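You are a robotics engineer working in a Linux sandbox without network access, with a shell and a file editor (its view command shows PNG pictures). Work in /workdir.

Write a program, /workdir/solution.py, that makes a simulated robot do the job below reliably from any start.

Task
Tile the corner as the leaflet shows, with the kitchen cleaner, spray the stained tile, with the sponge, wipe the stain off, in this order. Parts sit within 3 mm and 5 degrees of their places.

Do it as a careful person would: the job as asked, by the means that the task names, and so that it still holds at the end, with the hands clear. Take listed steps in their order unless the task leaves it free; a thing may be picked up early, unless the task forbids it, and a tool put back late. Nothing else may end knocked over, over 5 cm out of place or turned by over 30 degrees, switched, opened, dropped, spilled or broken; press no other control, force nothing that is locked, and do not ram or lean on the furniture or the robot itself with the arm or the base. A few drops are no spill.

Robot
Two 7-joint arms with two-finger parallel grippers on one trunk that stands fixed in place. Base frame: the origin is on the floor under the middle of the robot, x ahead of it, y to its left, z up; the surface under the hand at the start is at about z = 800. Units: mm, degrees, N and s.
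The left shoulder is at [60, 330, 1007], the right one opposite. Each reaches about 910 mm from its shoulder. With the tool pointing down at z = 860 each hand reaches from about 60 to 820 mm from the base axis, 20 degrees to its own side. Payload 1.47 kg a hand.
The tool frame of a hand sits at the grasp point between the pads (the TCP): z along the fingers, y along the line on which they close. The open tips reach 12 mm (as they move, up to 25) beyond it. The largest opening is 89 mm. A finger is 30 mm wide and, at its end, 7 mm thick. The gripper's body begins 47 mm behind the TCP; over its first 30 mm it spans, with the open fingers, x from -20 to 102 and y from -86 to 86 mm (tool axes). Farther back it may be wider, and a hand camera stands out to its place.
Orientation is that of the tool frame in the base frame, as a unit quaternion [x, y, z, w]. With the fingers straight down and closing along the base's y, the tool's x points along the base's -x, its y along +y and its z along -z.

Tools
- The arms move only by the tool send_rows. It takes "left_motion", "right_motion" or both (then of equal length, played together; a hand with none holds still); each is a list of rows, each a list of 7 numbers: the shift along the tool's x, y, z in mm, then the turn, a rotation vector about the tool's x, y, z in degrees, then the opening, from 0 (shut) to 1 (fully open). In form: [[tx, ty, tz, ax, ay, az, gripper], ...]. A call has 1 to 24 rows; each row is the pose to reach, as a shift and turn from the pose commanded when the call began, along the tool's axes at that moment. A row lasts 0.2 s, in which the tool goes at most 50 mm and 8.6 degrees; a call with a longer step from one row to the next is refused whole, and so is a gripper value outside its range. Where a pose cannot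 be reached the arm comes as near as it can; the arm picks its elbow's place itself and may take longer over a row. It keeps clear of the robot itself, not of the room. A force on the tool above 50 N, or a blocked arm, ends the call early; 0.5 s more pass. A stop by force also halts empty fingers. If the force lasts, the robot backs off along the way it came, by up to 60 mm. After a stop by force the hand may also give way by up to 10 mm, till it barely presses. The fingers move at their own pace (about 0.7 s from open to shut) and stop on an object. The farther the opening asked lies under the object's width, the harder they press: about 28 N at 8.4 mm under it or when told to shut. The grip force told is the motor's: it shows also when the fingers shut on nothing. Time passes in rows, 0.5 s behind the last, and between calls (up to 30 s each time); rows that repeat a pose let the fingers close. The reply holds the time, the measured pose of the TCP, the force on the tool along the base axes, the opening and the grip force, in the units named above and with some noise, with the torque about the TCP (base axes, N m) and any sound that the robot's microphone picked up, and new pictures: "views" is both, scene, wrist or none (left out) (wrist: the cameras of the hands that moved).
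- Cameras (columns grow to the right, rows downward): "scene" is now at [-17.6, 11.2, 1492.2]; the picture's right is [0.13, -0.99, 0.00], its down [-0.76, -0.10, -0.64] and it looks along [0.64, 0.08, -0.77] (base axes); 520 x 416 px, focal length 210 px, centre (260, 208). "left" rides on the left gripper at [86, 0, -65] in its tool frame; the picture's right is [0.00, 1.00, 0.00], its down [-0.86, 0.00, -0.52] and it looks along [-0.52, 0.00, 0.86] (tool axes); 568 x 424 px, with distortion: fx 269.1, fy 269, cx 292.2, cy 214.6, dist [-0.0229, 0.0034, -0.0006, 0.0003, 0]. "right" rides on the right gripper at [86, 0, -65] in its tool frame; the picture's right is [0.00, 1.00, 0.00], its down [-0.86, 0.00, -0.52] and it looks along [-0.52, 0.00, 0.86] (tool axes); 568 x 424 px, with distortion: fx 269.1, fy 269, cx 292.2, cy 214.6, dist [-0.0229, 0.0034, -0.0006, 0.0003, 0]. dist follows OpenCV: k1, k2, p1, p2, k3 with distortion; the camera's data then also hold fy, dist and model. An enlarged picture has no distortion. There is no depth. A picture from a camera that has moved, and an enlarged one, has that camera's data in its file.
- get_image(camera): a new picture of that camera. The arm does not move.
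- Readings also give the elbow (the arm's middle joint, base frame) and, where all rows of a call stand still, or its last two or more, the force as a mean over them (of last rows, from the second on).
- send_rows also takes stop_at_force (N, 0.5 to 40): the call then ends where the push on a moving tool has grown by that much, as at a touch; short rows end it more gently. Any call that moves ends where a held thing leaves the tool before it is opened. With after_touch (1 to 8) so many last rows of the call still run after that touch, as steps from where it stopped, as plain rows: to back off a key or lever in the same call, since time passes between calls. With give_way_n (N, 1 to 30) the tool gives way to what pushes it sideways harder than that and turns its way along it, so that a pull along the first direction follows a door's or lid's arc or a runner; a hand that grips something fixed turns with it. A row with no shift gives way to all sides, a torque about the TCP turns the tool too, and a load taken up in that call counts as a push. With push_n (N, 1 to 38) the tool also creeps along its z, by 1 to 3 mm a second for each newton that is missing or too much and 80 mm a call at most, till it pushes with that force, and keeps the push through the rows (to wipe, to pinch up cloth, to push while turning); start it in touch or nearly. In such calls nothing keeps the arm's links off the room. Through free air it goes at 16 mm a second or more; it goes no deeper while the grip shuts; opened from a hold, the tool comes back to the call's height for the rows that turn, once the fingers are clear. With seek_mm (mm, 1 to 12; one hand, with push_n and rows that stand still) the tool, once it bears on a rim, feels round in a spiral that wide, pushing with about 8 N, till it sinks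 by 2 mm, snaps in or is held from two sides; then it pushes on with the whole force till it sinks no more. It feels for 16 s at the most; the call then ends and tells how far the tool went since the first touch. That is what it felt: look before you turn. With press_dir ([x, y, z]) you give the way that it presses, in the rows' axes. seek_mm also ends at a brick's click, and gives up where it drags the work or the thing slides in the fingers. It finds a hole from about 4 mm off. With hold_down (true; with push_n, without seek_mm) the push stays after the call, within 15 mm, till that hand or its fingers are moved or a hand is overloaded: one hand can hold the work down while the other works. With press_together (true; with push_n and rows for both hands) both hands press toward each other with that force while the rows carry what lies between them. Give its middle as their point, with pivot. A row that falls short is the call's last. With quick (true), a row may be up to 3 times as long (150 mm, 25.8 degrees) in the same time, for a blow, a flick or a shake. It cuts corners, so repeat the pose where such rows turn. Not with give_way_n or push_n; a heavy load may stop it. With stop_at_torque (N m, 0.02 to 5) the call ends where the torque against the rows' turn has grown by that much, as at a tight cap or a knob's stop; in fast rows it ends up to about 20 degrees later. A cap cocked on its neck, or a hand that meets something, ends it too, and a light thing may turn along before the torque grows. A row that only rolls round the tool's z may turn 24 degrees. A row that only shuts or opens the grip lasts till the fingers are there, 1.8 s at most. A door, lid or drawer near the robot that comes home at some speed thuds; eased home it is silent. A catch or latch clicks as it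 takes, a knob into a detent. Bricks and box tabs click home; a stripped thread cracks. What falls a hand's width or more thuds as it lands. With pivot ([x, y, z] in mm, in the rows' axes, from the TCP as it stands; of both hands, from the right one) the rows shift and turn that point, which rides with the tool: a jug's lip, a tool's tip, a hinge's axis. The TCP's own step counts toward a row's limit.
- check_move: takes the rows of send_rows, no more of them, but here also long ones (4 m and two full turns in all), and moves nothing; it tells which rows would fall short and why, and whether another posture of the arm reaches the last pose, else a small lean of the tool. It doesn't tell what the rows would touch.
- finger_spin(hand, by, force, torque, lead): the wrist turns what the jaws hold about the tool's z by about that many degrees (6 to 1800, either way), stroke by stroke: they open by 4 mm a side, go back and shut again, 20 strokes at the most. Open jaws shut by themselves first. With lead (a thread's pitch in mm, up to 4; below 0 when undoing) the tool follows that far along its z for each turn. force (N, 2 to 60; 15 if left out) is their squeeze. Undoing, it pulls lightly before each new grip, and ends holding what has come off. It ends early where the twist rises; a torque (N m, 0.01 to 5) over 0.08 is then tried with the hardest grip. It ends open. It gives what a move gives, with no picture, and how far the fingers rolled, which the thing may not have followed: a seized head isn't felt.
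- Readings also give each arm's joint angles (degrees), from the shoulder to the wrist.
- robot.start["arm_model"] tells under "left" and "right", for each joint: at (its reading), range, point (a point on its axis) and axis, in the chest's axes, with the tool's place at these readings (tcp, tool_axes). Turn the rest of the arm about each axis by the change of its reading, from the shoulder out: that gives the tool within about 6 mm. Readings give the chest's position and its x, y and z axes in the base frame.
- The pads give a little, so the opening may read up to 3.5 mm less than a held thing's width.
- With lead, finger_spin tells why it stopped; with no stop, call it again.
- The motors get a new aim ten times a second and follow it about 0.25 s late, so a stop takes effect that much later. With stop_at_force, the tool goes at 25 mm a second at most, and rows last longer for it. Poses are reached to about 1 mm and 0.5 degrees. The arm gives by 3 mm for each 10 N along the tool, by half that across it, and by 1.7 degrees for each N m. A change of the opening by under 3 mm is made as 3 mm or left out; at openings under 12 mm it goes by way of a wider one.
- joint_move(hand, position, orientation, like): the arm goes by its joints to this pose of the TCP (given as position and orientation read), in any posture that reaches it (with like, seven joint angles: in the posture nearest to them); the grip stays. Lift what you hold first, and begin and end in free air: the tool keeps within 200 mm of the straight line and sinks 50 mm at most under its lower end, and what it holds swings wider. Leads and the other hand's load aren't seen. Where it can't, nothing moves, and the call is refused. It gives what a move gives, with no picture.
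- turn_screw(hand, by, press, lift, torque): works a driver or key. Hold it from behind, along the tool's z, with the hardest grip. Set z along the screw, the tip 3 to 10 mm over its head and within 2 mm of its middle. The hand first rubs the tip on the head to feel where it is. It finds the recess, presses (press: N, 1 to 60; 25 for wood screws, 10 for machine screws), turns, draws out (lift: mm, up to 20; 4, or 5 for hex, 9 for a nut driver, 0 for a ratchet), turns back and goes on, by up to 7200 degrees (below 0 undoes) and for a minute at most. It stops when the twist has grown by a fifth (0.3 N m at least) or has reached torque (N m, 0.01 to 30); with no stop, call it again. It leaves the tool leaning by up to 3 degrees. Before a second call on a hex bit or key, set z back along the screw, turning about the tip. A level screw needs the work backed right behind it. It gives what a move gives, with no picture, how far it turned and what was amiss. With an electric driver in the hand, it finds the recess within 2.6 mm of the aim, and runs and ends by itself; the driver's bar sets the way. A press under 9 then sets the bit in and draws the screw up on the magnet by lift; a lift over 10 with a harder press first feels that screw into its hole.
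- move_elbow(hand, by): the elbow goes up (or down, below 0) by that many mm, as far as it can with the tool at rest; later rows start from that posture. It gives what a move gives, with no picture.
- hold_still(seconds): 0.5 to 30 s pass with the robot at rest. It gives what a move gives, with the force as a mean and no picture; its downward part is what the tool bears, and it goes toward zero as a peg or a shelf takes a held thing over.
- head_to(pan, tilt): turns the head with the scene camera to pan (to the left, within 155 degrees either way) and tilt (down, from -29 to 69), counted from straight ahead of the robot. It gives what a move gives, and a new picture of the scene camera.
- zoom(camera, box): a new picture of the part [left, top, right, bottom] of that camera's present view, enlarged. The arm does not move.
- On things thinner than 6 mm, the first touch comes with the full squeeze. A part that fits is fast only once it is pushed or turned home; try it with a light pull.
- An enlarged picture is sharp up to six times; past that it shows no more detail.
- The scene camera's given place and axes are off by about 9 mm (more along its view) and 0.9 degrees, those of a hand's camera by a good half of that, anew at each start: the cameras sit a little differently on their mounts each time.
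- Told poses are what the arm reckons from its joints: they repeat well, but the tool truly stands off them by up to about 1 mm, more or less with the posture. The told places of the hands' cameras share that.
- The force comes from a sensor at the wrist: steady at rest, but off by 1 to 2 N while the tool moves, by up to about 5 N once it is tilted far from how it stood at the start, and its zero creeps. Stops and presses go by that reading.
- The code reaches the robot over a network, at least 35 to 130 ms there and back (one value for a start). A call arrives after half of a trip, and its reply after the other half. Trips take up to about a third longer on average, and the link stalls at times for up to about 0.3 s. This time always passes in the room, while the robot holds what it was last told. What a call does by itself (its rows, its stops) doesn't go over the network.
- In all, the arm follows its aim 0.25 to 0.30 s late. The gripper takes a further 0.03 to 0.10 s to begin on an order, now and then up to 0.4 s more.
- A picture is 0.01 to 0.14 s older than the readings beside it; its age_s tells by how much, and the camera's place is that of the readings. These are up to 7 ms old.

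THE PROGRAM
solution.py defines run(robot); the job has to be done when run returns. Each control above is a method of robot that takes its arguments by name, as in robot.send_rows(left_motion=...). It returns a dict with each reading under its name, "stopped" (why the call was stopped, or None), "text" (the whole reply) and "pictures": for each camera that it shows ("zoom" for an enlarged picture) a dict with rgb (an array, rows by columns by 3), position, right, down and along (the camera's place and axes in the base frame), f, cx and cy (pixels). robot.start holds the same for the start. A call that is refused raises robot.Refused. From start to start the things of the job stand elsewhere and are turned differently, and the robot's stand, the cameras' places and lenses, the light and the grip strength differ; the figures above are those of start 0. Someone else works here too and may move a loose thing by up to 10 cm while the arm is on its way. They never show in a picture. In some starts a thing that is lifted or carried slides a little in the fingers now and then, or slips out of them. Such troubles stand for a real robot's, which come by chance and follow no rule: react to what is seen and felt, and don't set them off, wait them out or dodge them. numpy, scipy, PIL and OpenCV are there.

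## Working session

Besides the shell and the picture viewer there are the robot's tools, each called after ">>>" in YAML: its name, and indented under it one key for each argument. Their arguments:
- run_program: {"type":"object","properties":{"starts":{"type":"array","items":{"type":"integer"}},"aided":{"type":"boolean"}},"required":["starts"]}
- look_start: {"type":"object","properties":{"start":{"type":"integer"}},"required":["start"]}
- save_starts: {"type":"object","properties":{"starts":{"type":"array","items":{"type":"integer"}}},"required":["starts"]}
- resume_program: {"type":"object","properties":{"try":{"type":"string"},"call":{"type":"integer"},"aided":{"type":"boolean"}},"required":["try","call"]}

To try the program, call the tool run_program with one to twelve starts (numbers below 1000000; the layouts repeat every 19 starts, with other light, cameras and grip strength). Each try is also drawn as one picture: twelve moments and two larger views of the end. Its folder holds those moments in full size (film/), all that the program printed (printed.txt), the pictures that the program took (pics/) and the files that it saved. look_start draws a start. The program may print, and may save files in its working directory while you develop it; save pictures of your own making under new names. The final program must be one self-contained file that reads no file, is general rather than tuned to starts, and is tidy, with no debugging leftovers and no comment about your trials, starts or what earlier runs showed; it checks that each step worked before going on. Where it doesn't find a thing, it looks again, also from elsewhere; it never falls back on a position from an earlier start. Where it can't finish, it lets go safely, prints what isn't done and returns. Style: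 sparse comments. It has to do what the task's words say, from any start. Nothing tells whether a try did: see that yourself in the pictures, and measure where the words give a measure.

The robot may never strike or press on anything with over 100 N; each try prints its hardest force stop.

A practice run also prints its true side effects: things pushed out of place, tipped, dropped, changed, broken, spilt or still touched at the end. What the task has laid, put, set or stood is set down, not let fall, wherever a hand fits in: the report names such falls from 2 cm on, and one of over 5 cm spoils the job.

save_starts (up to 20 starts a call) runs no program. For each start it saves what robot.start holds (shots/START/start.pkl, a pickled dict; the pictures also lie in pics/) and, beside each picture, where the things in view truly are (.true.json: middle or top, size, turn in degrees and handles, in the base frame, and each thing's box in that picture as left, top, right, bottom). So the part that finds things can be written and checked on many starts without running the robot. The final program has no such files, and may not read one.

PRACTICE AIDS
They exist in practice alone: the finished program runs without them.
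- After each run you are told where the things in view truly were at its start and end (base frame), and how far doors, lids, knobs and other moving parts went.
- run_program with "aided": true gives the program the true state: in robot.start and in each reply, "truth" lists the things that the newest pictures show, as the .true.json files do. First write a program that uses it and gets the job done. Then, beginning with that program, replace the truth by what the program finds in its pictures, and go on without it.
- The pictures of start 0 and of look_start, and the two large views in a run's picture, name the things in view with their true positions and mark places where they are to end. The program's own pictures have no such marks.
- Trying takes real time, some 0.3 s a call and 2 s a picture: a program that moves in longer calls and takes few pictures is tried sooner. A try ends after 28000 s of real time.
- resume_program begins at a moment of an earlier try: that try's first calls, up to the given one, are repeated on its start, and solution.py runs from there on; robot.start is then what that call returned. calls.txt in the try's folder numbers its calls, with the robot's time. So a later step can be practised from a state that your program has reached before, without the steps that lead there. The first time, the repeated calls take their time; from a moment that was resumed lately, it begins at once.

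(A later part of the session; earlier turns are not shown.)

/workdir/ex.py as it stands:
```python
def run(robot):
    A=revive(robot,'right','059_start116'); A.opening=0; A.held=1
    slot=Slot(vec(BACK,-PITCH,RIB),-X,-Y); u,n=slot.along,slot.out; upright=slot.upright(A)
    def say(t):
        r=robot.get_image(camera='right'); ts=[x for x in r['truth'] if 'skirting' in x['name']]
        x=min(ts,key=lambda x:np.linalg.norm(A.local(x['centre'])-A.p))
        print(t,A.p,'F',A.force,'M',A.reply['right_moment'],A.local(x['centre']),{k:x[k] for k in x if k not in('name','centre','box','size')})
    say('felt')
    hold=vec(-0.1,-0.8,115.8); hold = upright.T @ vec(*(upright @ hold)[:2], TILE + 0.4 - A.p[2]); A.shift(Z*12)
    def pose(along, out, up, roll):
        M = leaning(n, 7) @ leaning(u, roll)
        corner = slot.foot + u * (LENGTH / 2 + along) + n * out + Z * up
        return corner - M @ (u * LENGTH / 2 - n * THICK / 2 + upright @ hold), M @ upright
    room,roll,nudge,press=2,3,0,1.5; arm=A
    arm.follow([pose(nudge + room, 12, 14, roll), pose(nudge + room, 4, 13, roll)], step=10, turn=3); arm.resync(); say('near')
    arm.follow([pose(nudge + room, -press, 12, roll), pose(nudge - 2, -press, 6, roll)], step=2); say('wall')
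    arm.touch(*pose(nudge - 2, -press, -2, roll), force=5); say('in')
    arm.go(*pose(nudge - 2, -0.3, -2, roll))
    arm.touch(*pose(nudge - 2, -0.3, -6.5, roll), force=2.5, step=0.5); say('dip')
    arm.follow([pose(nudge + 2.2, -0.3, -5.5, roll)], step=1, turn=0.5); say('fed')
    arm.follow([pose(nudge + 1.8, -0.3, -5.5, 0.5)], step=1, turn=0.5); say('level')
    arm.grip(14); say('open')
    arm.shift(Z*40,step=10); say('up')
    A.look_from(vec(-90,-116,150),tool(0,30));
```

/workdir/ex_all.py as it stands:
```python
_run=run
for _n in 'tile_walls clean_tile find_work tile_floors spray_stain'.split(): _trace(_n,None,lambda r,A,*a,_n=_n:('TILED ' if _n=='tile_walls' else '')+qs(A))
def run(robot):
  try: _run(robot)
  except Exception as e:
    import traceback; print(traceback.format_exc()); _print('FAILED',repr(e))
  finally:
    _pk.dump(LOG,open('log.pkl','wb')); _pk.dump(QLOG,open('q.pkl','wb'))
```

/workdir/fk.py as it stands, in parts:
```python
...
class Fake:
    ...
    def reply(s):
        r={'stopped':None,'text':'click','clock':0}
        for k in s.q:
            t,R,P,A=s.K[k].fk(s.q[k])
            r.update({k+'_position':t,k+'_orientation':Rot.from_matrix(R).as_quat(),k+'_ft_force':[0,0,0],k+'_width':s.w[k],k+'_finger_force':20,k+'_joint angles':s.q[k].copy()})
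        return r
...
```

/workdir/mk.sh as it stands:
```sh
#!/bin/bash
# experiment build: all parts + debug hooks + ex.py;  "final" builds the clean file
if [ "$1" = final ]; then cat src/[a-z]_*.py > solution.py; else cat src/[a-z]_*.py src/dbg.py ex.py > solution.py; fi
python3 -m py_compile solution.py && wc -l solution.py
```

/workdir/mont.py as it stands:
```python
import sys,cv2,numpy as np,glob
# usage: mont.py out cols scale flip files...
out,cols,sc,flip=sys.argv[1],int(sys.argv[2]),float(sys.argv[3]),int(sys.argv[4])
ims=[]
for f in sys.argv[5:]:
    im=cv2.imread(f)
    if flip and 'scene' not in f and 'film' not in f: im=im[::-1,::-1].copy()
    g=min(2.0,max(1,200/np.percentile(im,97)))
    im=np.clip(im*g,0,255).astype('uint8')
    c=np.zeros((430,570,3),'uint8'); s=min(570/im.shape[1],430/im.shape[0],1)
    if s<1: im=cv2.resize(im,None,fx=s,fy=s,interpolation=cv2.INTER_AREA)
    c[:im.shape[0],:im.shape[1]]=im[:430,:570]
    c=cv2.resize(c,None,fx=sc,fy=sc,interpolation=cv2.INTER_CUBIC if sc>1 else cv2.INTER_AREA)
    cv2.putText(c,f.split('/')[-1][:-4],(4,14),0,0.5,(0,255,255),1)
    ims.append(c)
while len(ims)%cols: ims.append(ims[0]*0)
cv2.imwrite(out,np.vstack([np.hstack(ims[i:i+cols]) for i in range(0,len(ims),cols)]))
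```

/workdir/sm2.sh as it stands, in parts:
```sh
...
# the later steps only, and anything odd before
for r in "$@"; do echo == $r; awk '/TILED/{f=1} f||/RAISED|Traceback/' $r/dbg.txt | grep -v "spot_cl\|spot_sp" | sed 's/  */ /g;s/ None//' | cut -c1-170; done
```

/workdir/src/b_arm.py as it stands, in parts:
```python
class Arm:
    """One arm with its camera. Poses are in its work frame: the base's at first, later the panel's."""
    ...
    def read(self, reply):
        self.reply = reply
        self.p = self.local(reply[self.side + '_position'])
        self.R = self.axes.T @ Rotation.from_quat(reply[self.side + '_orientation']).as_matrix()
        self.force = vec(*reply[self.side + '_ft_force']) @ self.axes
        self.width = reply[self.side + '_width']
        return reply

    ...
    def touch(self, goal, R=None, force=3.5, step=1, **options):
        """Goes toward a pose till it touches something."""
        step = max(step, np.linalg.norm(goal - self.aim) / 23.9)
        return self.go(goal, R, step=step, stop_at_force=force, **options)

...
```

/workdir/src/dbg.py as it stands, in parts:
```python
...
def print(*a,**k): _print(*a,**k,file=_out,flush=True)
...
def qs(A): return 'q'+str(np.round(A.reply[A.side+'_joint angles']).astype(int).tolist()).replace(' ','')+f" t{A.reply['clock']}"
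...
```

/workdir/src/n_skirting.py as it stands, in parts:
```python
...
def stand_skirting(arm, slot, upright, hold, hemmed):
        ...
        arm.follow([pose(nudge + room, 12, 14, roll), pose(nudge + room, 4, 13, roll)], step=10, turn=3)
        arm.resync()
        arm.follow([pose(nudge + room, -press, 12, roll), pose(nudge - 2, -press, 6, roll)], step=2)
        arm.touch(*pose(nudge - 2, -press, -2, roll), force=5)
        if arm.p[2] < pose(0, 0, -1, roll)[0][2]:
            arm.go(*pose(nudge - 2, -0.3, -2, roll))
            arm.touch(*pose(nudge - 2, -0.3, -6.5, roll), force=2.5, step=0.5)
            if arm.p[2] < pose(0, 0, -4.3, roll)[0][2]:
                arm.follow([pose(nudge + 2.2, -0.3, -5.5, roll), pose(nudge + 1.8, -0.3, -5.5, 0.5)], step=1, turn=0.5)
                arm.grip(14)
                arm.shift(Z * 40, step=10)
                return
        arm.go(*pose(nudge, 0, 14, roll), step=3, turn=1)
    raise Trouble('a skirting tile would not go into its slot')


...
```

>>> resume_program:
  try: "059_start116"
  call: 346
  aided: true

```text
start 116: the program ran to its end; ended at 699 s after 22 calls; force stops 0; side effects: none; picture: runs/063_start116/film.png
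truly, at the start (base frame, mm): white floor tile middle [385.0, 335.0, 824.0], turned 0.0 degrees; white floor tile middle [358.0, 205.0, 824.0], turned -90.0 degrees; white floor tile middle [358.0, -89.0, 824.0], turned -90.0 degrees; white floor tile middle [358.0, -236.0, 824.0], turned -90.0 degrees; grey floor tile middle [532.0, 315.0, 824.0], turned 0.0 degrees; grey floor tile middle [532.0, 385.0, 824.0], turned 0.0 degrees; grey floor tile middle [358.0, 58.0, 824.0], turned -90.0 degrees; skirting tile middle [579.0, -236.0, 863.0], turned -90.0 degrees; stained tile middle [435.0, -236.0, 863.0], turned -90.0 degrees; skirting tile middle [483.0, -236.0, 863.0], turned -90.0 degrees; skirting tile middle [531.0, -236.0, 863.0], turned -90.0 degrees; kitchen cleaner middle [886.0, -303.0, 935.0], turned 90.0 degrees; sponge middle [757.0, -279.0, 816.0]; corner panel middle [506.0, 60.0, 873.0], turned -90.0 degrees; tiling board middle [455.0, 40.0, 816.0], turned -90.0 degrees; tiling leaflet middle [516.0, -576.0, 933.0], turned -111.0 degrees
truly, at the end (base frame, mm): white floor tile middle [500.0, 153.0, 840.0], turned 180.0 degrees; white floor tile middle [500.0, 211.0, 840.0], turned -180.0 degrees; white floor tile middle [500.0, -21.0, 840.0], turned 0.0 degrees; white floor tile middle [500.0, -79.0, 840.0], turned 0.0 degrees; grey floor tile middle [500.0, 66.0, 840.0], turned -90.0 degrees; grey floor tile middle [539.0, 66.0, 840.0], turned -90.0 degrees; grey floor tile middle [461.0, 66.0, 840.0], turned -90.0 degrees; skirting tile middle [579.0, -236.0, 863.0], turned -90.0 degrees; stained tile middle [565.0, 66.0, 873.0], turned -90.0 degrees; skirting tile middle [565.0, 182.0, 873.0], turned -90.0 degrees; skirting tile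 middle [560.0, -50.0, 883.0], turned -90.0 degrees; kitchen cleaner middle [886.0, -303.0, 935.0], turned 90.0 degrees; sponge middle [757.0, -279.0, 816.0]; tiling board middle [455.0, 40.0, 816.0], turned -90.0 degrees; corner panel middle [506.0, 60.0, 873.0], turned -90.0 degrees; spray head middle [821.0, 22.0, 945.0], turned -97.0 degrees
truly, parts that move: blue nozzle turns from 0 (shut) to 90 (open) degrees: 0 at the start, 0 to 0 on the way, 0 at the end; left double base unit door turns from 0 (shut) to 108 (open) degrees: 0 at the start, 0 to 0 on the way, 0 at the end; top drawer slides from 0 (shut) to 475 (open) mm: 0 at the start, 0 to 0 on the way, 0 at the end; second drawer slides from 0 (shut) to 475 (open) mm: 0 at the start, 0 to 0 on the way, 0 at the end
```

```bash
cd /workdir; cat runs/063_start116/dbg.txt; P=$(ls runs/063_start116/pics/*_right.png); python3 mont.py v/a.png 2 1.2 0 $(echo $P | tr ' ' '\n' | sed -n '5p;7p;9p;10p')
```

```text
felt [  32.9 -116.1  125.8] F [-0.1  0.3 -1.7] M [-0.03, -0.04, 0.01] [  32.2 -116.2   62.8] {'yaw': -90.0, 'tilt': 1, 'foot_top_z': [845.0, 950.0]}
near [  46.6 -124.2  134.7] F [-0.1  0.1 -2.2] M [-0.01, 0.02, -0.01] [  54.2 -121.2   71.8] {'yaw': -89.0, 'tilt': 7, 'foot_top_z': [852.0, 962.0]}
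wall [  52.4 -119.8  128. ] F [-1.9 -0.2 -1.7] M [-0.14, 0.23, -0.11] [  59.2 -117.2   64.8] {'yaw': -90.0, 'tilt': 6, 'foot_top_z': [845.0, 955.0]}
in [  52.3 -119.1  120.3] F [-1.9  0.  -1.7] M [-0.02, 0.18, -0.08] [  59.2 -116.2   56.8] {'yaw': -90.0, 'tilt': 6, 'foot_top_z': [837.0, 947.0]}
dip [  51.6 -119.6  116.3] F [-0.6  0.1 -0.1] M [-0.05, 0.07, -0.05] [  58.2 -117.2   52.8] {'yaw': -90.0, 'tilt': 6, 'foot_top_z': [833.0, 943.0]}
fed [  51.2 -122.6  116.4] F [-0.6  2.8 -1.3] M [0.2, 0.12, -0.03] [  58.2 -119.2   53.8] {'yaw': -89.0, 'tilt': 7, 'foot_top_z': [833.0, 944.0]}
level [  51.5 -119.2  116.3] F [-2.8 -1.5  2.6] M [-0.05, -0.01, -0.05] [  58.2 -119.2   52.8] {'yaw': -90.0, 'tilt': 6, 'foot_top_z': [835.0, 941.0]}
open [  51.6 -119.3  116.4] F [0. 0. 1.] M [0.0, 0.03, -0.01] [  59.2 -116.2   47.8] {'yaw': -90.0, 'tilt': 7, 'foot_top_z': [826.0, 940.0]}
up [  51.3 -118.2  153.8] F [-0.3  0.   0.2] M [0.01, -0.01, -0.02] [  59.2 -116.2   47.8] {'yaw': -90.0, 'tilt': 7, 'foot_top_z': [826.0, 940.0]}
```

View /workdir/v/a.png

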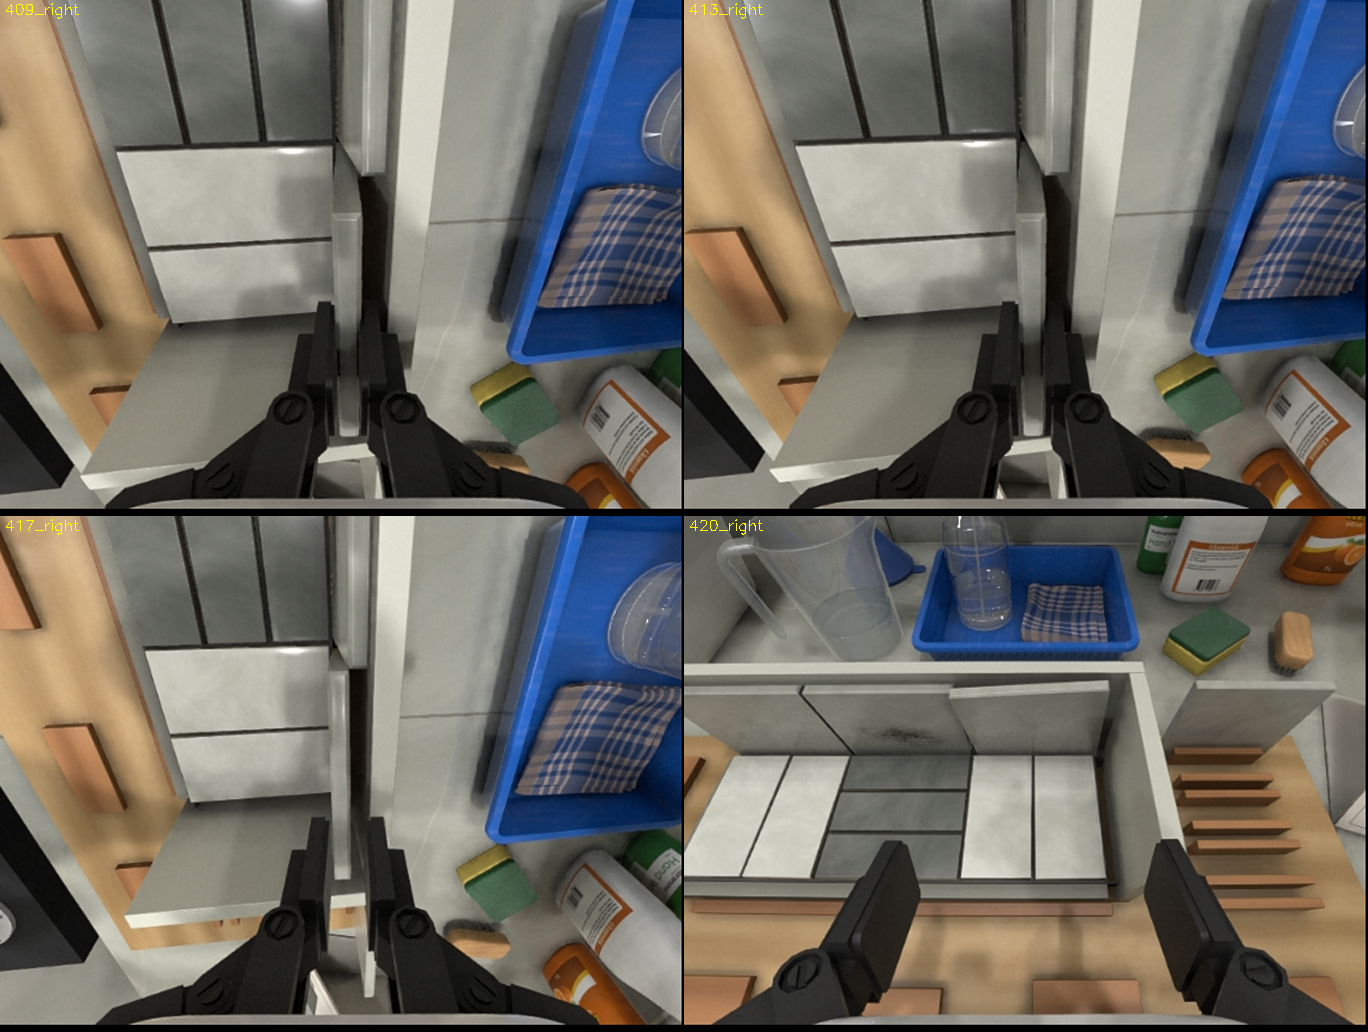

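```bash
cd /workdir; python3 - <<'E'
s=open('src/n_skirting.py').read()
s=s.replace("arm.touch(*pose(nudge - 2, -0.3, -6.5, roll), force=2.5, step=0.5)","arm.touch(*pose(nudge - 2, -0.3, -7.5, roll), force=2.5, step=0.5)")
s=s.replace("[pose(nudge + 2.2, -0.3, -5.5, roll), pose(nudge + 1.8, -0.3, -5.5, 0.5)]","[pose(nudge + 2.2, -0.3, -7.5, roll), pose(nudge + 1.4, -0.3, -7.5, 0.5)]")
open('src/n_skirting.py','w').write(s)
s=open('src/dbg.py').read()
s+='''
_grip=Arm.grip
def _gr(self,o):
    if o==14: print('     release F',self.force,'M',self.reply['right_moment'],self.p-self.aim)
    return _grip(self,o)
Arm.grip=_gr
_jm=Arm.swing
def _sw(self,*a):
    t=self.reply['clock']; n=len(QLOG); _jm(self,*a)
    print('      swing',self.side,len(QLOG)-n,round(self.reply['clock']-t,1),qs(self))
Arm.swing=_sw
'''
open('src/dbg.py','w').write(s)
E
cp ex_all.py ex.py; ./mk.sh
```

```text
1409 solution.py
```

>>> run_program:
  starts: [115,116,119,126,128,132,133,145]
  aided: true

```text
start 115: the program ran to its end; ended at 1021 s after 532 calls; force stops 0; side effects: none; picture: runs/064_start115/film.png
truly, at the start (base frame, mm): white floor tile middle [285.0, 285.0, 824.0], turned 0.0 degrees; white floor tile middle [258.0, 155.0, 824.0], turned -90.0 degrees; white floor tile middle [258.0, -139.0, 824.0], turned -90.0 degrees; white floor tile middle [258.0, -286.0, 824.0], turned -90.0 degrees; grey floor tile middle [432.0, 265.0, 824.0], turned 0.0 degrees; grey floor tile middle [432.0, 335.0, 824.0], turned 0.0 degrees; grey floor tile middle [258.0, 8.0, 824.0], turned -90.0 degrees; skirting tile middle [479.0, -286.0, 863.0], turned -90.0 degrees; stained tile middle [335.0, -286.0, 863.0], turned -90.0 degrees; skirting tile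 middle [383.0, -286.0, 863.0], turned -90.0 degrees; skirting tile middle [431.0, -286.0, 863.0], turned -90.0 degrees; kitchen cleaner middle [810.0, -401.0, 935.0], turned -3.0 degrees; sponge middle [621.0, -326.0, 816.0]; corner panel middle [406.0, 10.0, 873.0], turned -90.0 degrees; tiling board middle [355.0, -10.0, 816.0], turned -90.0 degrees; tiling leaflet middle [420.0, -625.0, 933.0], turned -110.0 degrees
truly, at the end (base frame, mm): white floor tile middle [400.0, 103.0, 840.0], turned 180.0 degrees; white floor tile middle [401.0, 160.0, 840.0], turned -180.0 degrees; white floor tile middle [400.0, -71.0, 840.0], turned 0.0 degrees; white floor tile middle [400.0, -129.0, 840.0], turned 0.0 degrees; grey floor tile middle [400.0, 16.0, 840.0], turned -90.0 degrees; grey floor tile middle [439.0, 16.0, 840.0], turned -90.0 degrees; grey floor tile middle [362.0, 16.0, 840.0], turned -90.0 degrees; skirting tile middle [401.0, -165.0, 873.0], turned 180.0 degrees; stained tile middle [465.0, 16.0, 873.0], turned -90.0 degrees; skirting tile middle [465.0, 132.0, 873.0], turned -90.0 degrees; skirting tile middle [465.0, -100.0, 873.0], turned -90.0 degrees; kitchen cleaner middle [397.0, 41.0, 980.0], turned -155.0 degrees; sponge middle [621.0, -326.0, 816.0]; tiling leaflet middle [420.0, -625.0, 933.0], turned -110.0 degrees; kitchen cleaner trigger middle [430.0, 57.0, 1070.0], turned to -0.0 degrees (shut 0.0, open 20.0)
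truly, parts that move: blue nozzle turns from 0 (shut) to 90 (open) degrees: 0 at the start, 0 to 0 on the way, 0 at the end; blue trigger turns from 0 (shut) to 30 (open) degrees: -0 at the start, -0 to -0 on the way, -0 at the end; left double base unit door turns from 0 (shut) to 108 (open) degrees: 0 at the start, 0 to 0 on the way, 0 at the end; kitchen cleaner trigger turns from 0 (shut) to 20 (open) degrees: -0 at the start, -0 to 20 on the way, -0 at the end; soap dispenser pump slides from 0 (shut) to 13 (open) mm: -0 at the start, -0 to -0 on the way, -0 at the end

start 116: the program ran to its end; ended at 1019 s after 503 calls; force stops 0; side effects: none; picture: runs/064_start116/film.png
truly, at the start (base frame, mm): white floor tile middle [385.0, 335.0, 824.0], turned 0.0 degrees; white floor tile middle [358.0, 205.0, 824.0], turned -90.0 degrees; white floor tile middle [358.0, -89.0, 824.0], turned -90.0 degrees; white floor tile middle [358.0, -236.0, 824.0], turned -90.0 degrees; grey floor tile middle [532.0, 315.0, 824.0], turned 0.0 degrees; grey floor tile middle [532.0, 385.0, 824.0], turned 0.0 degrees; grey floor tile middle [358.0, 58.0, 824.0], turned -90.0 degrees; skirting tile middle [579.0, -236.0, 863.0], turned -90.0 degrees; stained tile middle [435.0, -236.0, 863.0], turned -90.0 degrees; skirting tile middle [483.0, -236.0, 863.0], turned -90.0 degrees; skirting tile middle [531.0, -236.0, 863.0], turned -90.0 degrees; kitchen cleaner middle [886.0, -303.0, 935.0], turned 90.0 degrees; sponge middle [757.0, -279.0, 816.0]; corner panel middle [506.0, 60.0, 873.0], turned -90.0 degrees; tiling board middle [455.0, 40.0, 816.0], turned -90.0 degrees; tiling leaflet middle [516.0, -576.0, 933.0], turned -111.0 degrees
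truly, at the end (base frame, mm): white floor tile middle [500.0, 152.0, 840.0], turned 180.0 degrees; white floor tile middle [500.0, 210.0, 840.0], turned 180.0 degrees; white floor tile middle [500.0, -21.0, 840.0], turned 0.0 degrees; white floor tile middle [500.0, -79.0, 840.0], turned 0.0 degrees; grey floor tile middle [500.0, 66.0, 840.0], turned -90.0 degrees; grey floor tile middle [539.0, 66.0, 840.0], turned -90.0 degrees; grey floor tile middle [462.0, 66.0, 840.0], turned -90.0 degrees; skirting tile middle [501.0, -115.0, 873.0], turned 180.0 degrees; stained tile middle [565.0, 66.0, 873.0], turned -90.0 degrees; skirting tile middle [565.0, 182.0, 873.0], turned -90.0 degrees; skirting tile middle [565.0, -50.0, 873.0], turned -90.0 degrees; kitchen cleaner middle [493.0, 41.0, 980.0], turned -164.0 degrees; sponge middle [757.0, -279.0, 816.0]; tiling leaflet middle [516.0, -576.0, 933.0], turned -111.0 degrees
truly, parts that move: blue nozzle turns from 0 (shut) to 90 (open) degrees: 0 at the start, 0 to 0 on the way, 0 at the end; blue trigger turns from 0 (shut) to 30 (open) degrees: -0 at the start, -0 to -0 on the way, -0 at the end; left double base unit door turns from 0 (shut) to 108 (open) degrees: 0 at the start, 0 to 0 on the way, 0 at the end; top drawer slides from 0 (shut) to 475 (open) mm: 0 at the start, 0 to 0 on the way, 0 at the end; second drawer slides from 0 (shut) to 475 (open) mm: 0 at the start, 0 to 0 on the way, 0 at the end; kitchen cleaner trigger turns from 0 (shut) to 20 (open) degrees: -0 at the start, -0 to 20 on the way, -0 at the end; soap dispenser pump slides from 0 (shut) to 13 (open) mm: -0 at the start, -0 to -0 on the way, -0 at the end

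start 119: the program ran to its end; ended at 888 s after 459 calls; force stops 0; side effects: none; picture: runs/064_start119/film.png
truly, at the start (base frame, mm): white floor tile middle [285.0, 435.0, 824.0], turned 0.0 degrees; white floor tile middle [258.0, 305.0, 824.0], turned -90.0 degrees; white floor tile middle [258.0, 11.0, 824.0], turned -90.0 degrees; white floor tile middle [258.0, -136.0, 824.0], turned -90.0 degrees; grey floor tile middle [432.0, 415.0, 824.0], turned 0.0 degrees; grey floor tile middle [432.0, 485.0, 824.0], turned 0.0 degrees; grey floor tile middle [258.0, 158.0, 824.0], turned -90.0 degrees; skirting tile middle [479.0, -136.0, 863.0], turned -90.0 degrees; stained tile middle [335.0, -136.0, 863.0], turned -90.0 degrees; skirting tile middle [383.0, -136.0, 863.0], turned -90.0 degrees; skirting tile middle [431.0, -136.0, 863.0], turned -90.0 degrees; kitchen cleaner middle [803.0, -278.0, 935.0], turned -18.0 degrees; sponge middle [675.0, -148.0, 816.0]; corner panel middle [406.0, 160.0, 873.0], turned -90.0 degrees; tiling board middle [355.0, 140.0, 816.0], turned -90.0 degrees; blue nozzle middle [728.0, 173.0, 1068.0], turned to 0.0 degrees (shut 0.0, open 90.0)
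truly, at the end (base frame, mm): white floor tile middle [400.0, 253.0, 840.0], turned -180.0 degrees; white floor tile middle [400.0, 311.0, 840.0], turned 180.0 degrees; white floor tile middle [400.0, 79.0, 840.0], turned 0.0 degrees; white floor tile middle [400.0, 21.0, 840.0], turned 0.0 degrees; grey floor tile middle [400.0, 166.0, 840.0], turned -90.0 degrees; grey floor tile middle [439.0, 166.0, 840.0], turned -90.0 degrees; grey floor tile middle [362.0, 166.0, 840.0], turned -90.0 degrees; skirting tile middle [400.0, -15.0, 873.0], turned 180.0 degrees; stained tile middle [465.0, 166.0, 873.0], turned -90.0 degrees; skirting tile middle [465.0, 282.0, 873.0], turned -90.0 degrees; skirting tile middle [465.0, 50.0, 873.0], turned -90.0 degrees; kitchen cleaner middle [399.0, 109.0, 980.0], turned -155.0 degrees; sponge middle [675.0, -148.0, 816.0]; tiling leaflet middle [419.0, -475.0, 933.0], turned -110.0 degrees; kitchen cleaner trigger middle [432.0, 124.0, 1070.0], turned to -0.0 degrees (shut 0.0, open 20.0)
truly, parts that move: blue nozzle turns from 0 (shut) to 90 (open) degrees: 0 at the start, 0 to 0 on the way, 0 at the end; left double base unit door turns from 0 (shut) to 108 (open) degrees: 0 at the start, 0 to 0 on the way, 0 at the end; kitchen cleaner trigger turns from 0 (shut) to 20 (open) degrees: -0 at the start, -0 to 20 on the way, -0 at the end; soap dispenser pump slides from 0 (shut) to 13 (open) mm: -0 at the start, -0 to -0 on the way, -0 at the end

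start 126: the program ran to its end; ended at 321 s after 185 calls; force stops 0; side effects: none; picture: runs/064_start126/film.png
truly, at the start (base frame, mm): white floor tile middle [285.0, 285.0, 824.0], turned 0.0 degrees; white floor tile middle [258.0, 155.0, 824.0], turned -90.0 degrees; white floor tile middle [258.0, -139.0, 824.0], turned -90.0 degrees; white floor tile middle [258.0, -286.0, 824.0], turned -90.0 degrees; grey floor tile middle [432.0, 265.0, 824.0], turned 0.0 degrees; grey floor tile middle [432.0, 335.0, 824.0], turned 0.0 degrees; grey floor tile middle [258.0, 8.0, 824.0], turned -90.0 degrees; skirting tile middle [479.0, -286.0, 863.0], turned -90.0 degrees; stained tile middle [335.0, -286.0, 863.0], turned -90.0 degrees; skirting tile middle [383.0, -286.0, 863.0], turned -90.0 degrees; skirting tile middle [431.0, -286.0, 863.0], turned -90.0 degrees; kitchen cleaner middle [778.0, -427.0, 935.0], turned -76.0 degrees; sponge middle [617.0, -307.0, 816.0]; corner panel middle [406.0, 10.0, 873.0], turned -90.0 degrees; tiling board middle [355.0, -10.0, 816.0], turned -90.0 degrees; spray head middle [721.0, -28.0, 945.0], turned -97.0 degrees
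truly, at the end (base frame, mm): white floor tile middle [397.0, 97.0, 845.0], turned 179.0 degrees; white floor tile middle [401.0, 111.0, 853.0], turned 180.0 degrees; white floor tile middle [400.0, -71.0, 840.0], turned 0.0 degrees; white floor tile middle [400.0, -129.0, 840.0], turned 0.0 degrees; grey floor tile middle [432.0, 265.0, 824.0], turned 0.0 degrees; grey floor tile middle [432.0, 335.0, 824.0], turned 0.0 degrees; grey floor tile middle [258.0, 8.0, 824.0], turned -90.0 degrees; skirting tile middle [479.0, -286.0, 863.0], turned -90.0 degrees; stained tile middle [335.0, -286.0, 863.0], turned -90.0 degrees; skirting tile middle [383.0, -286.0, 863.0], turned -90.0 degrees; skirting tile middle [431.0, -286.0, 863.0], turned -90.0 degrees; kitchen cleaner middle [778.0, -427.0, 935.0], turned -76.0 degrees; sponge middle [617.0, -307.0, 816.0]; tiling leaflet middle [419.0, -625.0, 933.0], turned -110.0 degrees
truly, parts that move: blue trigger turns from 0 (shut) to 30 (open) degrees: -0 at the start, -0 to -0 on the way, -0 at the end; left double base unit door turns from 0 (shut) to 108 (open) degrees: 0 at the start, 0 to 0 on the way, 0 at the end; top drawer slides from 0 (shut) to 475 (open) mm: 0 at the start, 0 to 0 on the way, 0 at the end

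start 128: the program ran to its end; ended at 909 s after 470 calls; force stops 0; side effects: none; picture: runs/064_start128/film.png
truly, at the start (base frame, mm): white floor tile middle [285.0, 385.0, 824.0], turned 0.0 degrees; white floor tile middle [258.0, 255.0, 824.0], turned -90.0 degrees; white floor tile middle [258.0, -39.0, 824.0], turned -90.0 degrees; white floor tile middle [258.0, -186.0, 824.0], turned -90.0 degrees; grey floor tile middle [432.0, 365.0, 824.0], turned 0.0 degrees; grey floor tile middle [432.0, 435.0, 824.0], turned 0.0 degrees; grey floor tile middle [258.0, 108.0, 824.0], turned -90.0 degrees; skirting tile middle [479.0, -186.0, 863.0], turned -90.0 degrees; stained tile middle [335.0, -186.0, 863.0], turned -90.0 degrees; skirting tile middle [383.0, -186.0, 863.0], turned -90.0 degrees; skirting tile middle [431.0, -186.0, 863.0], turned -90.0 degrees; kitchen cleaner middle [819.0, -347.0, 935.0], turned 4.0 degrees; sponge middle [728.0, -227.0, 816.0]; corner panel middle [406.0, 110.0, 873.0], turned -90.0 degrees; tiling board middle [355.0, 90.0, 816.0], turned -90.0 degrees; blue nozzle middle [728.0, 123.0, 1068.0], turned to 0.0 degrees (shut 0.0, open 90.0)
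truly, at the end (base frame, mm): white floor tile middle [400.0, 203.0, 840.0], turned -180.0 degrees; white floor tile middle [400.0, 261.0, 840.0], turned -180.0 degrees; white floor tile middle [401.0, 29.0, 840.0], turned 0.0 degrees; white floor tile middle [401.0, -29.0, 840.0], turned 0.0 degrees; grey floor tile middle [401.0, 117.0, 840.0], turned -90.0 degrees; grey floor tile middle [440.0, 116.0, 840.0], turned -90.0 degrees; grey floor tile middle [362.0, 116.0, 840.0], turned -90.0 degrees; stained tile middle [465.0, 118.0, 874.0], turned -90.0 degrees; skirting tile middle [465.0, 233.0, 873.0], turned -90.0 degrees; skirting tile middle [465.0, -1.0, 880.0], turned -90.0 degrees; kitchen cleaner middle [819.0, -347.0, 935.0], turned 4.0 degrees; sponge middle [728.0, -227.0, 816.0]; tiling leaflet middle [419.0, -525.0, 933.0], turned -110.0 degrees
truly, parts that move: blue nozzle turns from 0 (shut) to 90 (open) degrees: 0 at the start, 0 to 0 on the way, 0 at the end; blue trigger turns from 0 (shut) to 30 (open) degrees: -0 at the start, -0 to -0 on the way, -0 at the end; left double base unit door turns from 0 (shut) to 108 (open) degrees: 0 at the start, 0 to 0 on the way, 0 at the end; top drawer slides from 0 (shut) to 475 (open) mm: 0 at the start, 0 to 0 on the way, 0 at the end; second drawer slides from 0 (shut) to 475 (open) mm: 0 at the start, 0 to 0 on the way, 0 at the end

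start 132: the program ran to its end; ended at 329 s after 186 calls; force stops 0; side effects: none; picture: runs/064_start132/film.png
truly, at the start (base frame, mm): white floor tile middle [335.0, 235.0, 824.0], turned 0.0 degrees; white floor tile middle [308.0, 105.0, 824.0], turned -90.0 degrees; white floor tile middle [308.0, -189.0, 824.0], turned -90.0 degrees; white floor tile middle [308.0, -336.0, 824.0], turned -90.0 degrees; grey floor tile middle [482.0, 215.0, 824.0], turned 0.0 degrees; grey floor tile middle [482.0, 285.0, 824.0], turned 0.0 degrees; grey floor tile middle [308.0, -42.0, 824.0], turned -90.0 degrees; skirting tile middle [529.0, -336.0, 863.0], turned -90.0 degrees; stained tile middle [385.0, -336.0, 863.0], turned -90.0 degrees; skirting tile middle [433.0, -336.0, 863.0], turned -90.0 degrees; skirting tile middle [481.0, -336.0, 863.0], turned -90.0 degrees; kitchen cleaner middle [819.0, -416.0, 935.0], turned -82.0 degrees; sponge middle [664.0, -371.0, 816.0]; corner panel middle [456.0, -40.0, 873.0], turned -90.0 degrees; tiling board middle [405.0, -60.0, 816.0], turned -90.0 degrees; blue nozzle middle [778.0, -27.0, 1068.0], turned to 0.0 degrees (shut 0.0, open 90.0)
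truly, at the end (base frame, mm): white floor tile middle [370.0, 148.0, 832.0], turned -90.0 degrees; white floor tile middle [450.0, 53.0, 840.0], turned 180.0 degrees; white floor tile middle [450.0, -121.0, 840.0], turned 0.0 degrees; white floor tile middle [450.0, -179.0, 840.0], turned 0.0 degrees; grey floor tile middle [482.0, 215.0, 824.0], turned 0.0 degrees; grey floor tile middle [482.0, 285.0, 824.0], turned 0.0 degrees; grey floor tile middle [308.0, -42.0, 824.0], turned -90.0 degrees; skirting tile middle [529.0, -336.0, 863.0], turned -90.0 degrees; stained tile middle [385.0, -336.0, 863.0], turned -90.0 degrees; skirting tile middle [433.0, -336.0, 863.0], turned -90.0 degrees; skirting tile middle [481.0, -336.0, 863.0], turned -90.0 degrees; kitchen cleaner middle [819.0, -416.0, 935.0], turned -82.0 degrees; sponge middle [664.0, -371.0, 816.0]; tiling leaflet middle [469.0, -675.0, 933.0], turned -110.0 degrees
truly, parts that move: blue nozzle turns from 0 (shut) to 90 (open) degrees: 0 at the start, 0 to 0 on the way, 0 at the end; blue trigger turns from 0 (shut) to 30 (open) degrees: -0 at the start, -0 to -0 on the way, -0 at the end; kitchen cleaner trigger turns from 0 (shut) to 20 (open) degrees: -0 at the start, -0 to -0 on the way, -0 at the end; left double base unit door turns from 0 (shut) to 108 (open) degrees: 0 at the start, 0 to 0 on the way, 0 at the end

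start 133: the program ran to its end; ended at 1002 s after 521 calls; force stops 0; side effects: none; picture: runs/064_start133/film.png
truly, at the start (base frame, mm): white floor tile middle [285.0, 435.0, 824.0], turned 0.0 degrees; white floor tile middle [258.0, 305.0, 824.0], turned -90.0 degrees; white floor tile middle [258.0, 11.0, 824.0], turned -90.0 degrees; white floor tile middle [258.0, -136.0, 824.0], turned -90.0 degrees; grey floor tile middle [432.0, 415.0, 824.0], turned 0.0 degrees; grey floor tile middle [432.0, 485.0, 824.0], turned 0.0 degrees; grey floor tile middle [258.0, 158.0, 824.0], turned -90.0 degrees; skirting tile middle [479.0, -136.0, 863.0], turned -90.0 degrees; stained tile middle [335.0, -136.0, 863.0], turned -90.0 degrees; skirting tile middle [383.0, -136.0, 863.0], turned -90.0 degrees; skirting tile middle [431.0, -136.0, 863.0], turned -90.0 degrees; kitchen cleaner middle [779.0, -246.0, 935.0], turned -78.0 degrees; sponge middle [586.0, -158.0, 816.0]; corner panel middle [406.0, 160.0, 873.0], turned -90.0 degrees; tiling board middle [355.0, 140.0, 816.0], turned -90.0 degrees; spray head middle [721.0, 122.0, 945.0], turned -97.0 degrees
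truly, at the end (base frame, mm): white floor tile middle [400.0, 252.0, 840.0], turned 180.0 degrees; white floor tile middle [400.0, 311.0, 840.0], turned 180.0 degrees; white floor tile middle [401.0, 79.0, 840.0], turned 0.0 degrees; white floor tile middle [401.0, 21.0, 840.0], turned 0.0 degrees; grey floor tile middle [401.0, 166.0, 840.0], turned -90.0 degrees; grey floor tile middle [440.0, 166.0, 840.0], turned -90.0 degrees; grey floor tile middle [362.0, 166.0, 840.0], turned -90.0 degrees; skirting tile middle [400.0, -15.0, 873.0], turned 180.0 degrees; stained tile middle [464.0, 166.0, 873.0], turned -90.0 degrees; skirting tile middle [465.0, 282.0, 873.0], turned -90.0 degrees; skirting tile middle [465.0, 50.0, 873.0], turned -90.0 degrees; kitchen cleaner middle [399.0, 108.0, 980.0], turned -155.0 degrees; sponge middle [586.0, -158.0, 816.0]; tiling leaflet middle [419.0, -475.0, 933.0], turned -110.0 degrees; kitchen cleaner trigger middle [432.0, 124.0, 1070.0], turned to -0.0 degrees (shut 0.0, open 20.0)
truly, parts that move: kitchen cleaner trigger turns from 0 (shut) to 20 (open) degrees: -0 at the start, -0 to 20 on the way, -0 at the end; soap dispenser pump slides from 0 (shut) to 13 (open) mm: -0 at the start, -0 to -0 on the way, -0 at the end; blue nozzle turns from 0 (shut) to 90 (open) degrees: 0 at the start, 0 to 0 on the way, 0 at the end

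start 145: the program ran to its end; ended at 878 s after 462 calls; force stops 0; side effects: none; picture: runs/064_start145/film.png
truly, at the start (base frame, mm): white floor tile middle [285.0, 285.0, 824.0], turned 0.0 degrees; white floor tile middle [258.0, 155.0, 824.0], turned -90.0 degrees; white floor tile middle [258.0, -139.0, 824.0], turned -90.0 degrees; white floor tile middle [258.0, -286.0, 824.0], turned -90.0 degrees; grey floor tile middle [432.0, 265.0, 824.0], turned 0.0 degrees; grey floor tile middle [432.0, 335.0, 824.0], turned 0.0 degrees; grey floor tile middle [258.0, 8.0, 824.0], turned -90.0 degrees; skirting tile middle [479.0, -286.0, 863.0], turned -90.0 degrees; stained tile middle [335.0, -286.0, 863.0], turned -90.0 degrees; skirting tile middle [383.0, -286.0, 863.0], turned -90.0 degrees; skirting tile middle [431.0, -286.0, 863.0], turned -90.0 degrees; kitchen cleaner middle [778.0, -427.0, 935.0], turned -76.0 degrees; sponge middle [617.0, -307.0, 816.0]; corner panel middle [406.0, 10.0, 873.0], turned -90.0 degrees; tiling board middle [355.0, -10.0, 816.0], turned -90.0 degrees; tiling leaflet middle [419.0, -625.0, 933.0], turned -110.0 degrees
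truly, at the end (base frame, mm): white floor tile middle [400.0, 103.0, 840.0], turned -180.0 degrees; white floor tile middle [400.0, 161.0, 840.0], turned 180.0 degrees; white floor tile middle [400.0, -71.0, 840.0], turned 0.0 degrees; white floor tile middle [400.0, -129.0, 840.0], turned 0.0 degrees; grey floor tile middle [400.0, 16.0, 840.0], turned -90.0 degrees; grey floor tile middle [439.0, 16.0, 840.0], turned -90.0 degrees; grey floor tile middle [361.0, 16.0, 840.0], turned -90.0 degrees; skirting tile middle [400.0, -165.0, 873.0], turned -180.0 degrees; stained tile middle [465.0, 15.0, 873.0], turned -90.0 degrees; skirting tile middle [465.0, 132.0, 873.0], turned -90.0 degrees; kitchen cleaner middle [398.0, 42.0, 980.0], turned -154.0 degrees; sponge middle [617.0, -307.0, 816.0]; tiling leaflet middle [419.0, -625.0, 933.0], turned -110.0 degrees; kitchen cleaner trigger middle [431.0, 58.0, 1070.0], turned to -0.0 degrees (shut 0.0, open 20.0)
truly, parts that move: blue nozzle turns from 0 (shut) to 90 (open) degrees: 0 at the start, 0 to 0 on the way, 0 at the end; blue trigger turns from 0 (shut) to 30 (open) degrees: -0 at the start, -0 to -0 on the way, -0 at the end; left double base unit door turns from 0 (shut) to 108 (open) degrees: 0 at the start, 0 to 0 on the way, 0 at the end; kitchen cleaner trigger turns from 0 (shut) to 20 (open) degrees: -0 at the start, -0 to 20 on the way, -0 at the end; soap dispenser pump slides from 0 (shut) to 13 (open) mm: -0 at the start, -0 to -0 on the way, -0 at the end
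```

```bash
cd /workdir; for s in 115 116 119 133 145; do echo == $s; awk '/TILED/{f=1} f||/RAISED|Traceback/' runs/064_start$s/dbg.txt | grep -v "spot_cl\|spot_sp" | sed 's/  */ /g;s/ None//' | cut -c1-190 | tail -n 9; done
```

```text
== 115
 carry_cleaner angle 0 -46->25 ---
 sight_cleaner ([-7.2 24.6 10. ] 24.83) q[60,-42,7,133,-25,61,50] t952.9
 swing right 1 4.2 q[130,-41,-23,130,-74,104,100] t957.1
 take_cleaner [-22.9 17.8 137.8] w 55.7 21.3 F [-0.9 1.2 -8.7] q[128,-36,-65,156,-132,68,127] t965.4
 spot_held [ 2.9 0. -3.8] -0.5
 squeeze 4 [-85.1 122.6 202.5] w 75.5 0.1 F [-0.5 0.5 0.1] q[26,-14,-31,141,56,99,-82] t997.2
 spray_stain RAISED Trouble('the left arm could not reach its goal') [-217.5 47.2 150.9] q [152, -23, -59, 126, -44, 79, 120] 977.6
 clean_tile RAISED Trouble('the left arm could not reach its goal') [-217.5 47.2 150.9] q [152, -23, -59, 126, -44, 79, 120] 977.6
Not done: spraying and wiping the stain (the left arm could not reach its goal).
== 116
 carry_cleaner angle 77 -90->25 ---
 sight_cleaner ([-10.3 -26.1 10. ] 16.11) q[-17,-54,47,123,34,58,6] t946.7
 swing right 1 4.7 q[75,-24,-1,123,-62,75,92] t951.4
 take_cleaner [-26.6 -30.1 138.9] w 55.7 28.1 F [-0.6 0.4 -6.1] q[63,0,-12,138,-127,43,146] t961.5
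 spot_held [ 0.5 0. -1.2] -0.1
 squeeze 4 [-100.7 99.9 203.2] w 76.3 0.0 F [-0.4 -0.7 -0.1] q[-16,-1,4,130,62,103,-84] t994.7
 spray_stain RAISED Trouble('the left arm could not reach its goal') [-221.9 6.7 147.2] q [78, -8, -7, 127, -30, 57, 89] 974.3
 clean_tile RAISED Trouble('the left arm could not reach its goal') [-221.9 6.7 147.2] q [78, -8, -7, 127, -30, 57, 89] 974.3
Not done: spraying and wiping the stain (the left arm could not reach its goal).
== 119
 carry_cleaner angle 0 -41->25 ---
 sight_cleaner ([ -5.6 -58.1 10. ] 25.37) q[98,-34,-17,125,-44,67,63] t822.0
 swing right 1 4.5 q[88,-24,1,123,-61,80,95] t826.5
 take_cleaner [-20.3 -65.7 137.9] w 55.4 28.1 F [ -1.1 -1.8 -10.2] q[75,-2,-10,141,-122,46,144] t835.5
 spot_held [-0.6 0. 0.4] -0.6
 squeeze 4 [-123. 49.9 202.2] w 76.6 0.0 F [ 0.8 0.6 -0.9] q[15,-49,-43,163,43,84,-65] t865.0
 spray_stain RAISED Trouble('the left arm could not reach its goal') [-212.3 -72.6 146.5] q [92, -13, -9, 132, -30, 55, 85] 846.0
 clean_tile RAISED Trouble('the left arm could not reach its goal') [-212.3 -72.6 146.5] q [92, -13, -9, 132, -30, 55, 85] 846.0
Not done: spraying and wiping the stain (the left arm could not reach its goal).
== 133
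 carry_cleaner angle 0 117->25 ---
 sight_cleaner ([ -6.5 -59.3 10. ] 25.92) q[4,-53,43,127,26,56,11] t937.0
 swing right 1 4.3 q[88,-24,0,123,-61,80,94] t941.3
 take_cleaner [-20.5 -67.2 137. ] w 55.7 27.8 F [-0.1 -0.2 -7.9] q[76,-3,-11,141,-123,46,145] t950.1
 spot_held [0.7 0. 1.3] -0.8
 squeeze 4 [-123.8 51.4 202.5] w 75.5 0.0 F [ 0.2 0.4 -0.6] q[14,-49,-43,163,44,84,-65] t978.7
 spray_stain RAISED Trouble('the left arm could not reach its goal') [-214.3 -73.7 146.2] q [92, -13, -8, 132, -30, 55, 85] 960.4
 clean_tile RAISED Trouble('the left arm could not reach its goal') [-214.3 -73.7 146.2] q [92, -13, -8, 132, -30, 55, 85] 960.4
Not done: spraying and wiping the stain (the left arm could not reach its goal).
== 145
 sight_cleaner ([-8.2 23.1 10. ] 25.17) q[25,-51,28,133,6,57,26] t802.8
 swing right 1 5.6 q[129,-42,-23,131,-74,104,100] t808.4
 take_cleaner [-23.2 15.4 137.3] w 55.6 28.4 F [ 0.7 -1.1 -9.4] q[128,-36,-65,156,-131,68,127] t817.2
 spot_held [1. 0. 0.3] -0.5
 squeeze RAISED Trouble('the left arm could not reach its goal') [-85.9 120.4 200.4] q [24, -13, -29, 142, 57, 100, -83] 849.5
 set_cleaner [-139.4 -39. 354.2] w 88.8 0.0 F [ 1.1 -1.4 -0.9] q[128,-42,-22,131,-73,104,100] t873.7
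 spray_stain RAISED Trouble('the left arm could not reach its goal') [-139.4 -39. 354.2] q [128, -42, -22, 131, -73, 104, 100] 873.7
 clean_tile RAISED Trouble('the left arm could not reach its goal') [-139.4 -39. 354.2] q [128, -42, -22, 131, -73, 104, 100] 873.7
Not done: spraying and wiping the stain (the left arm could not reach its goal).
```

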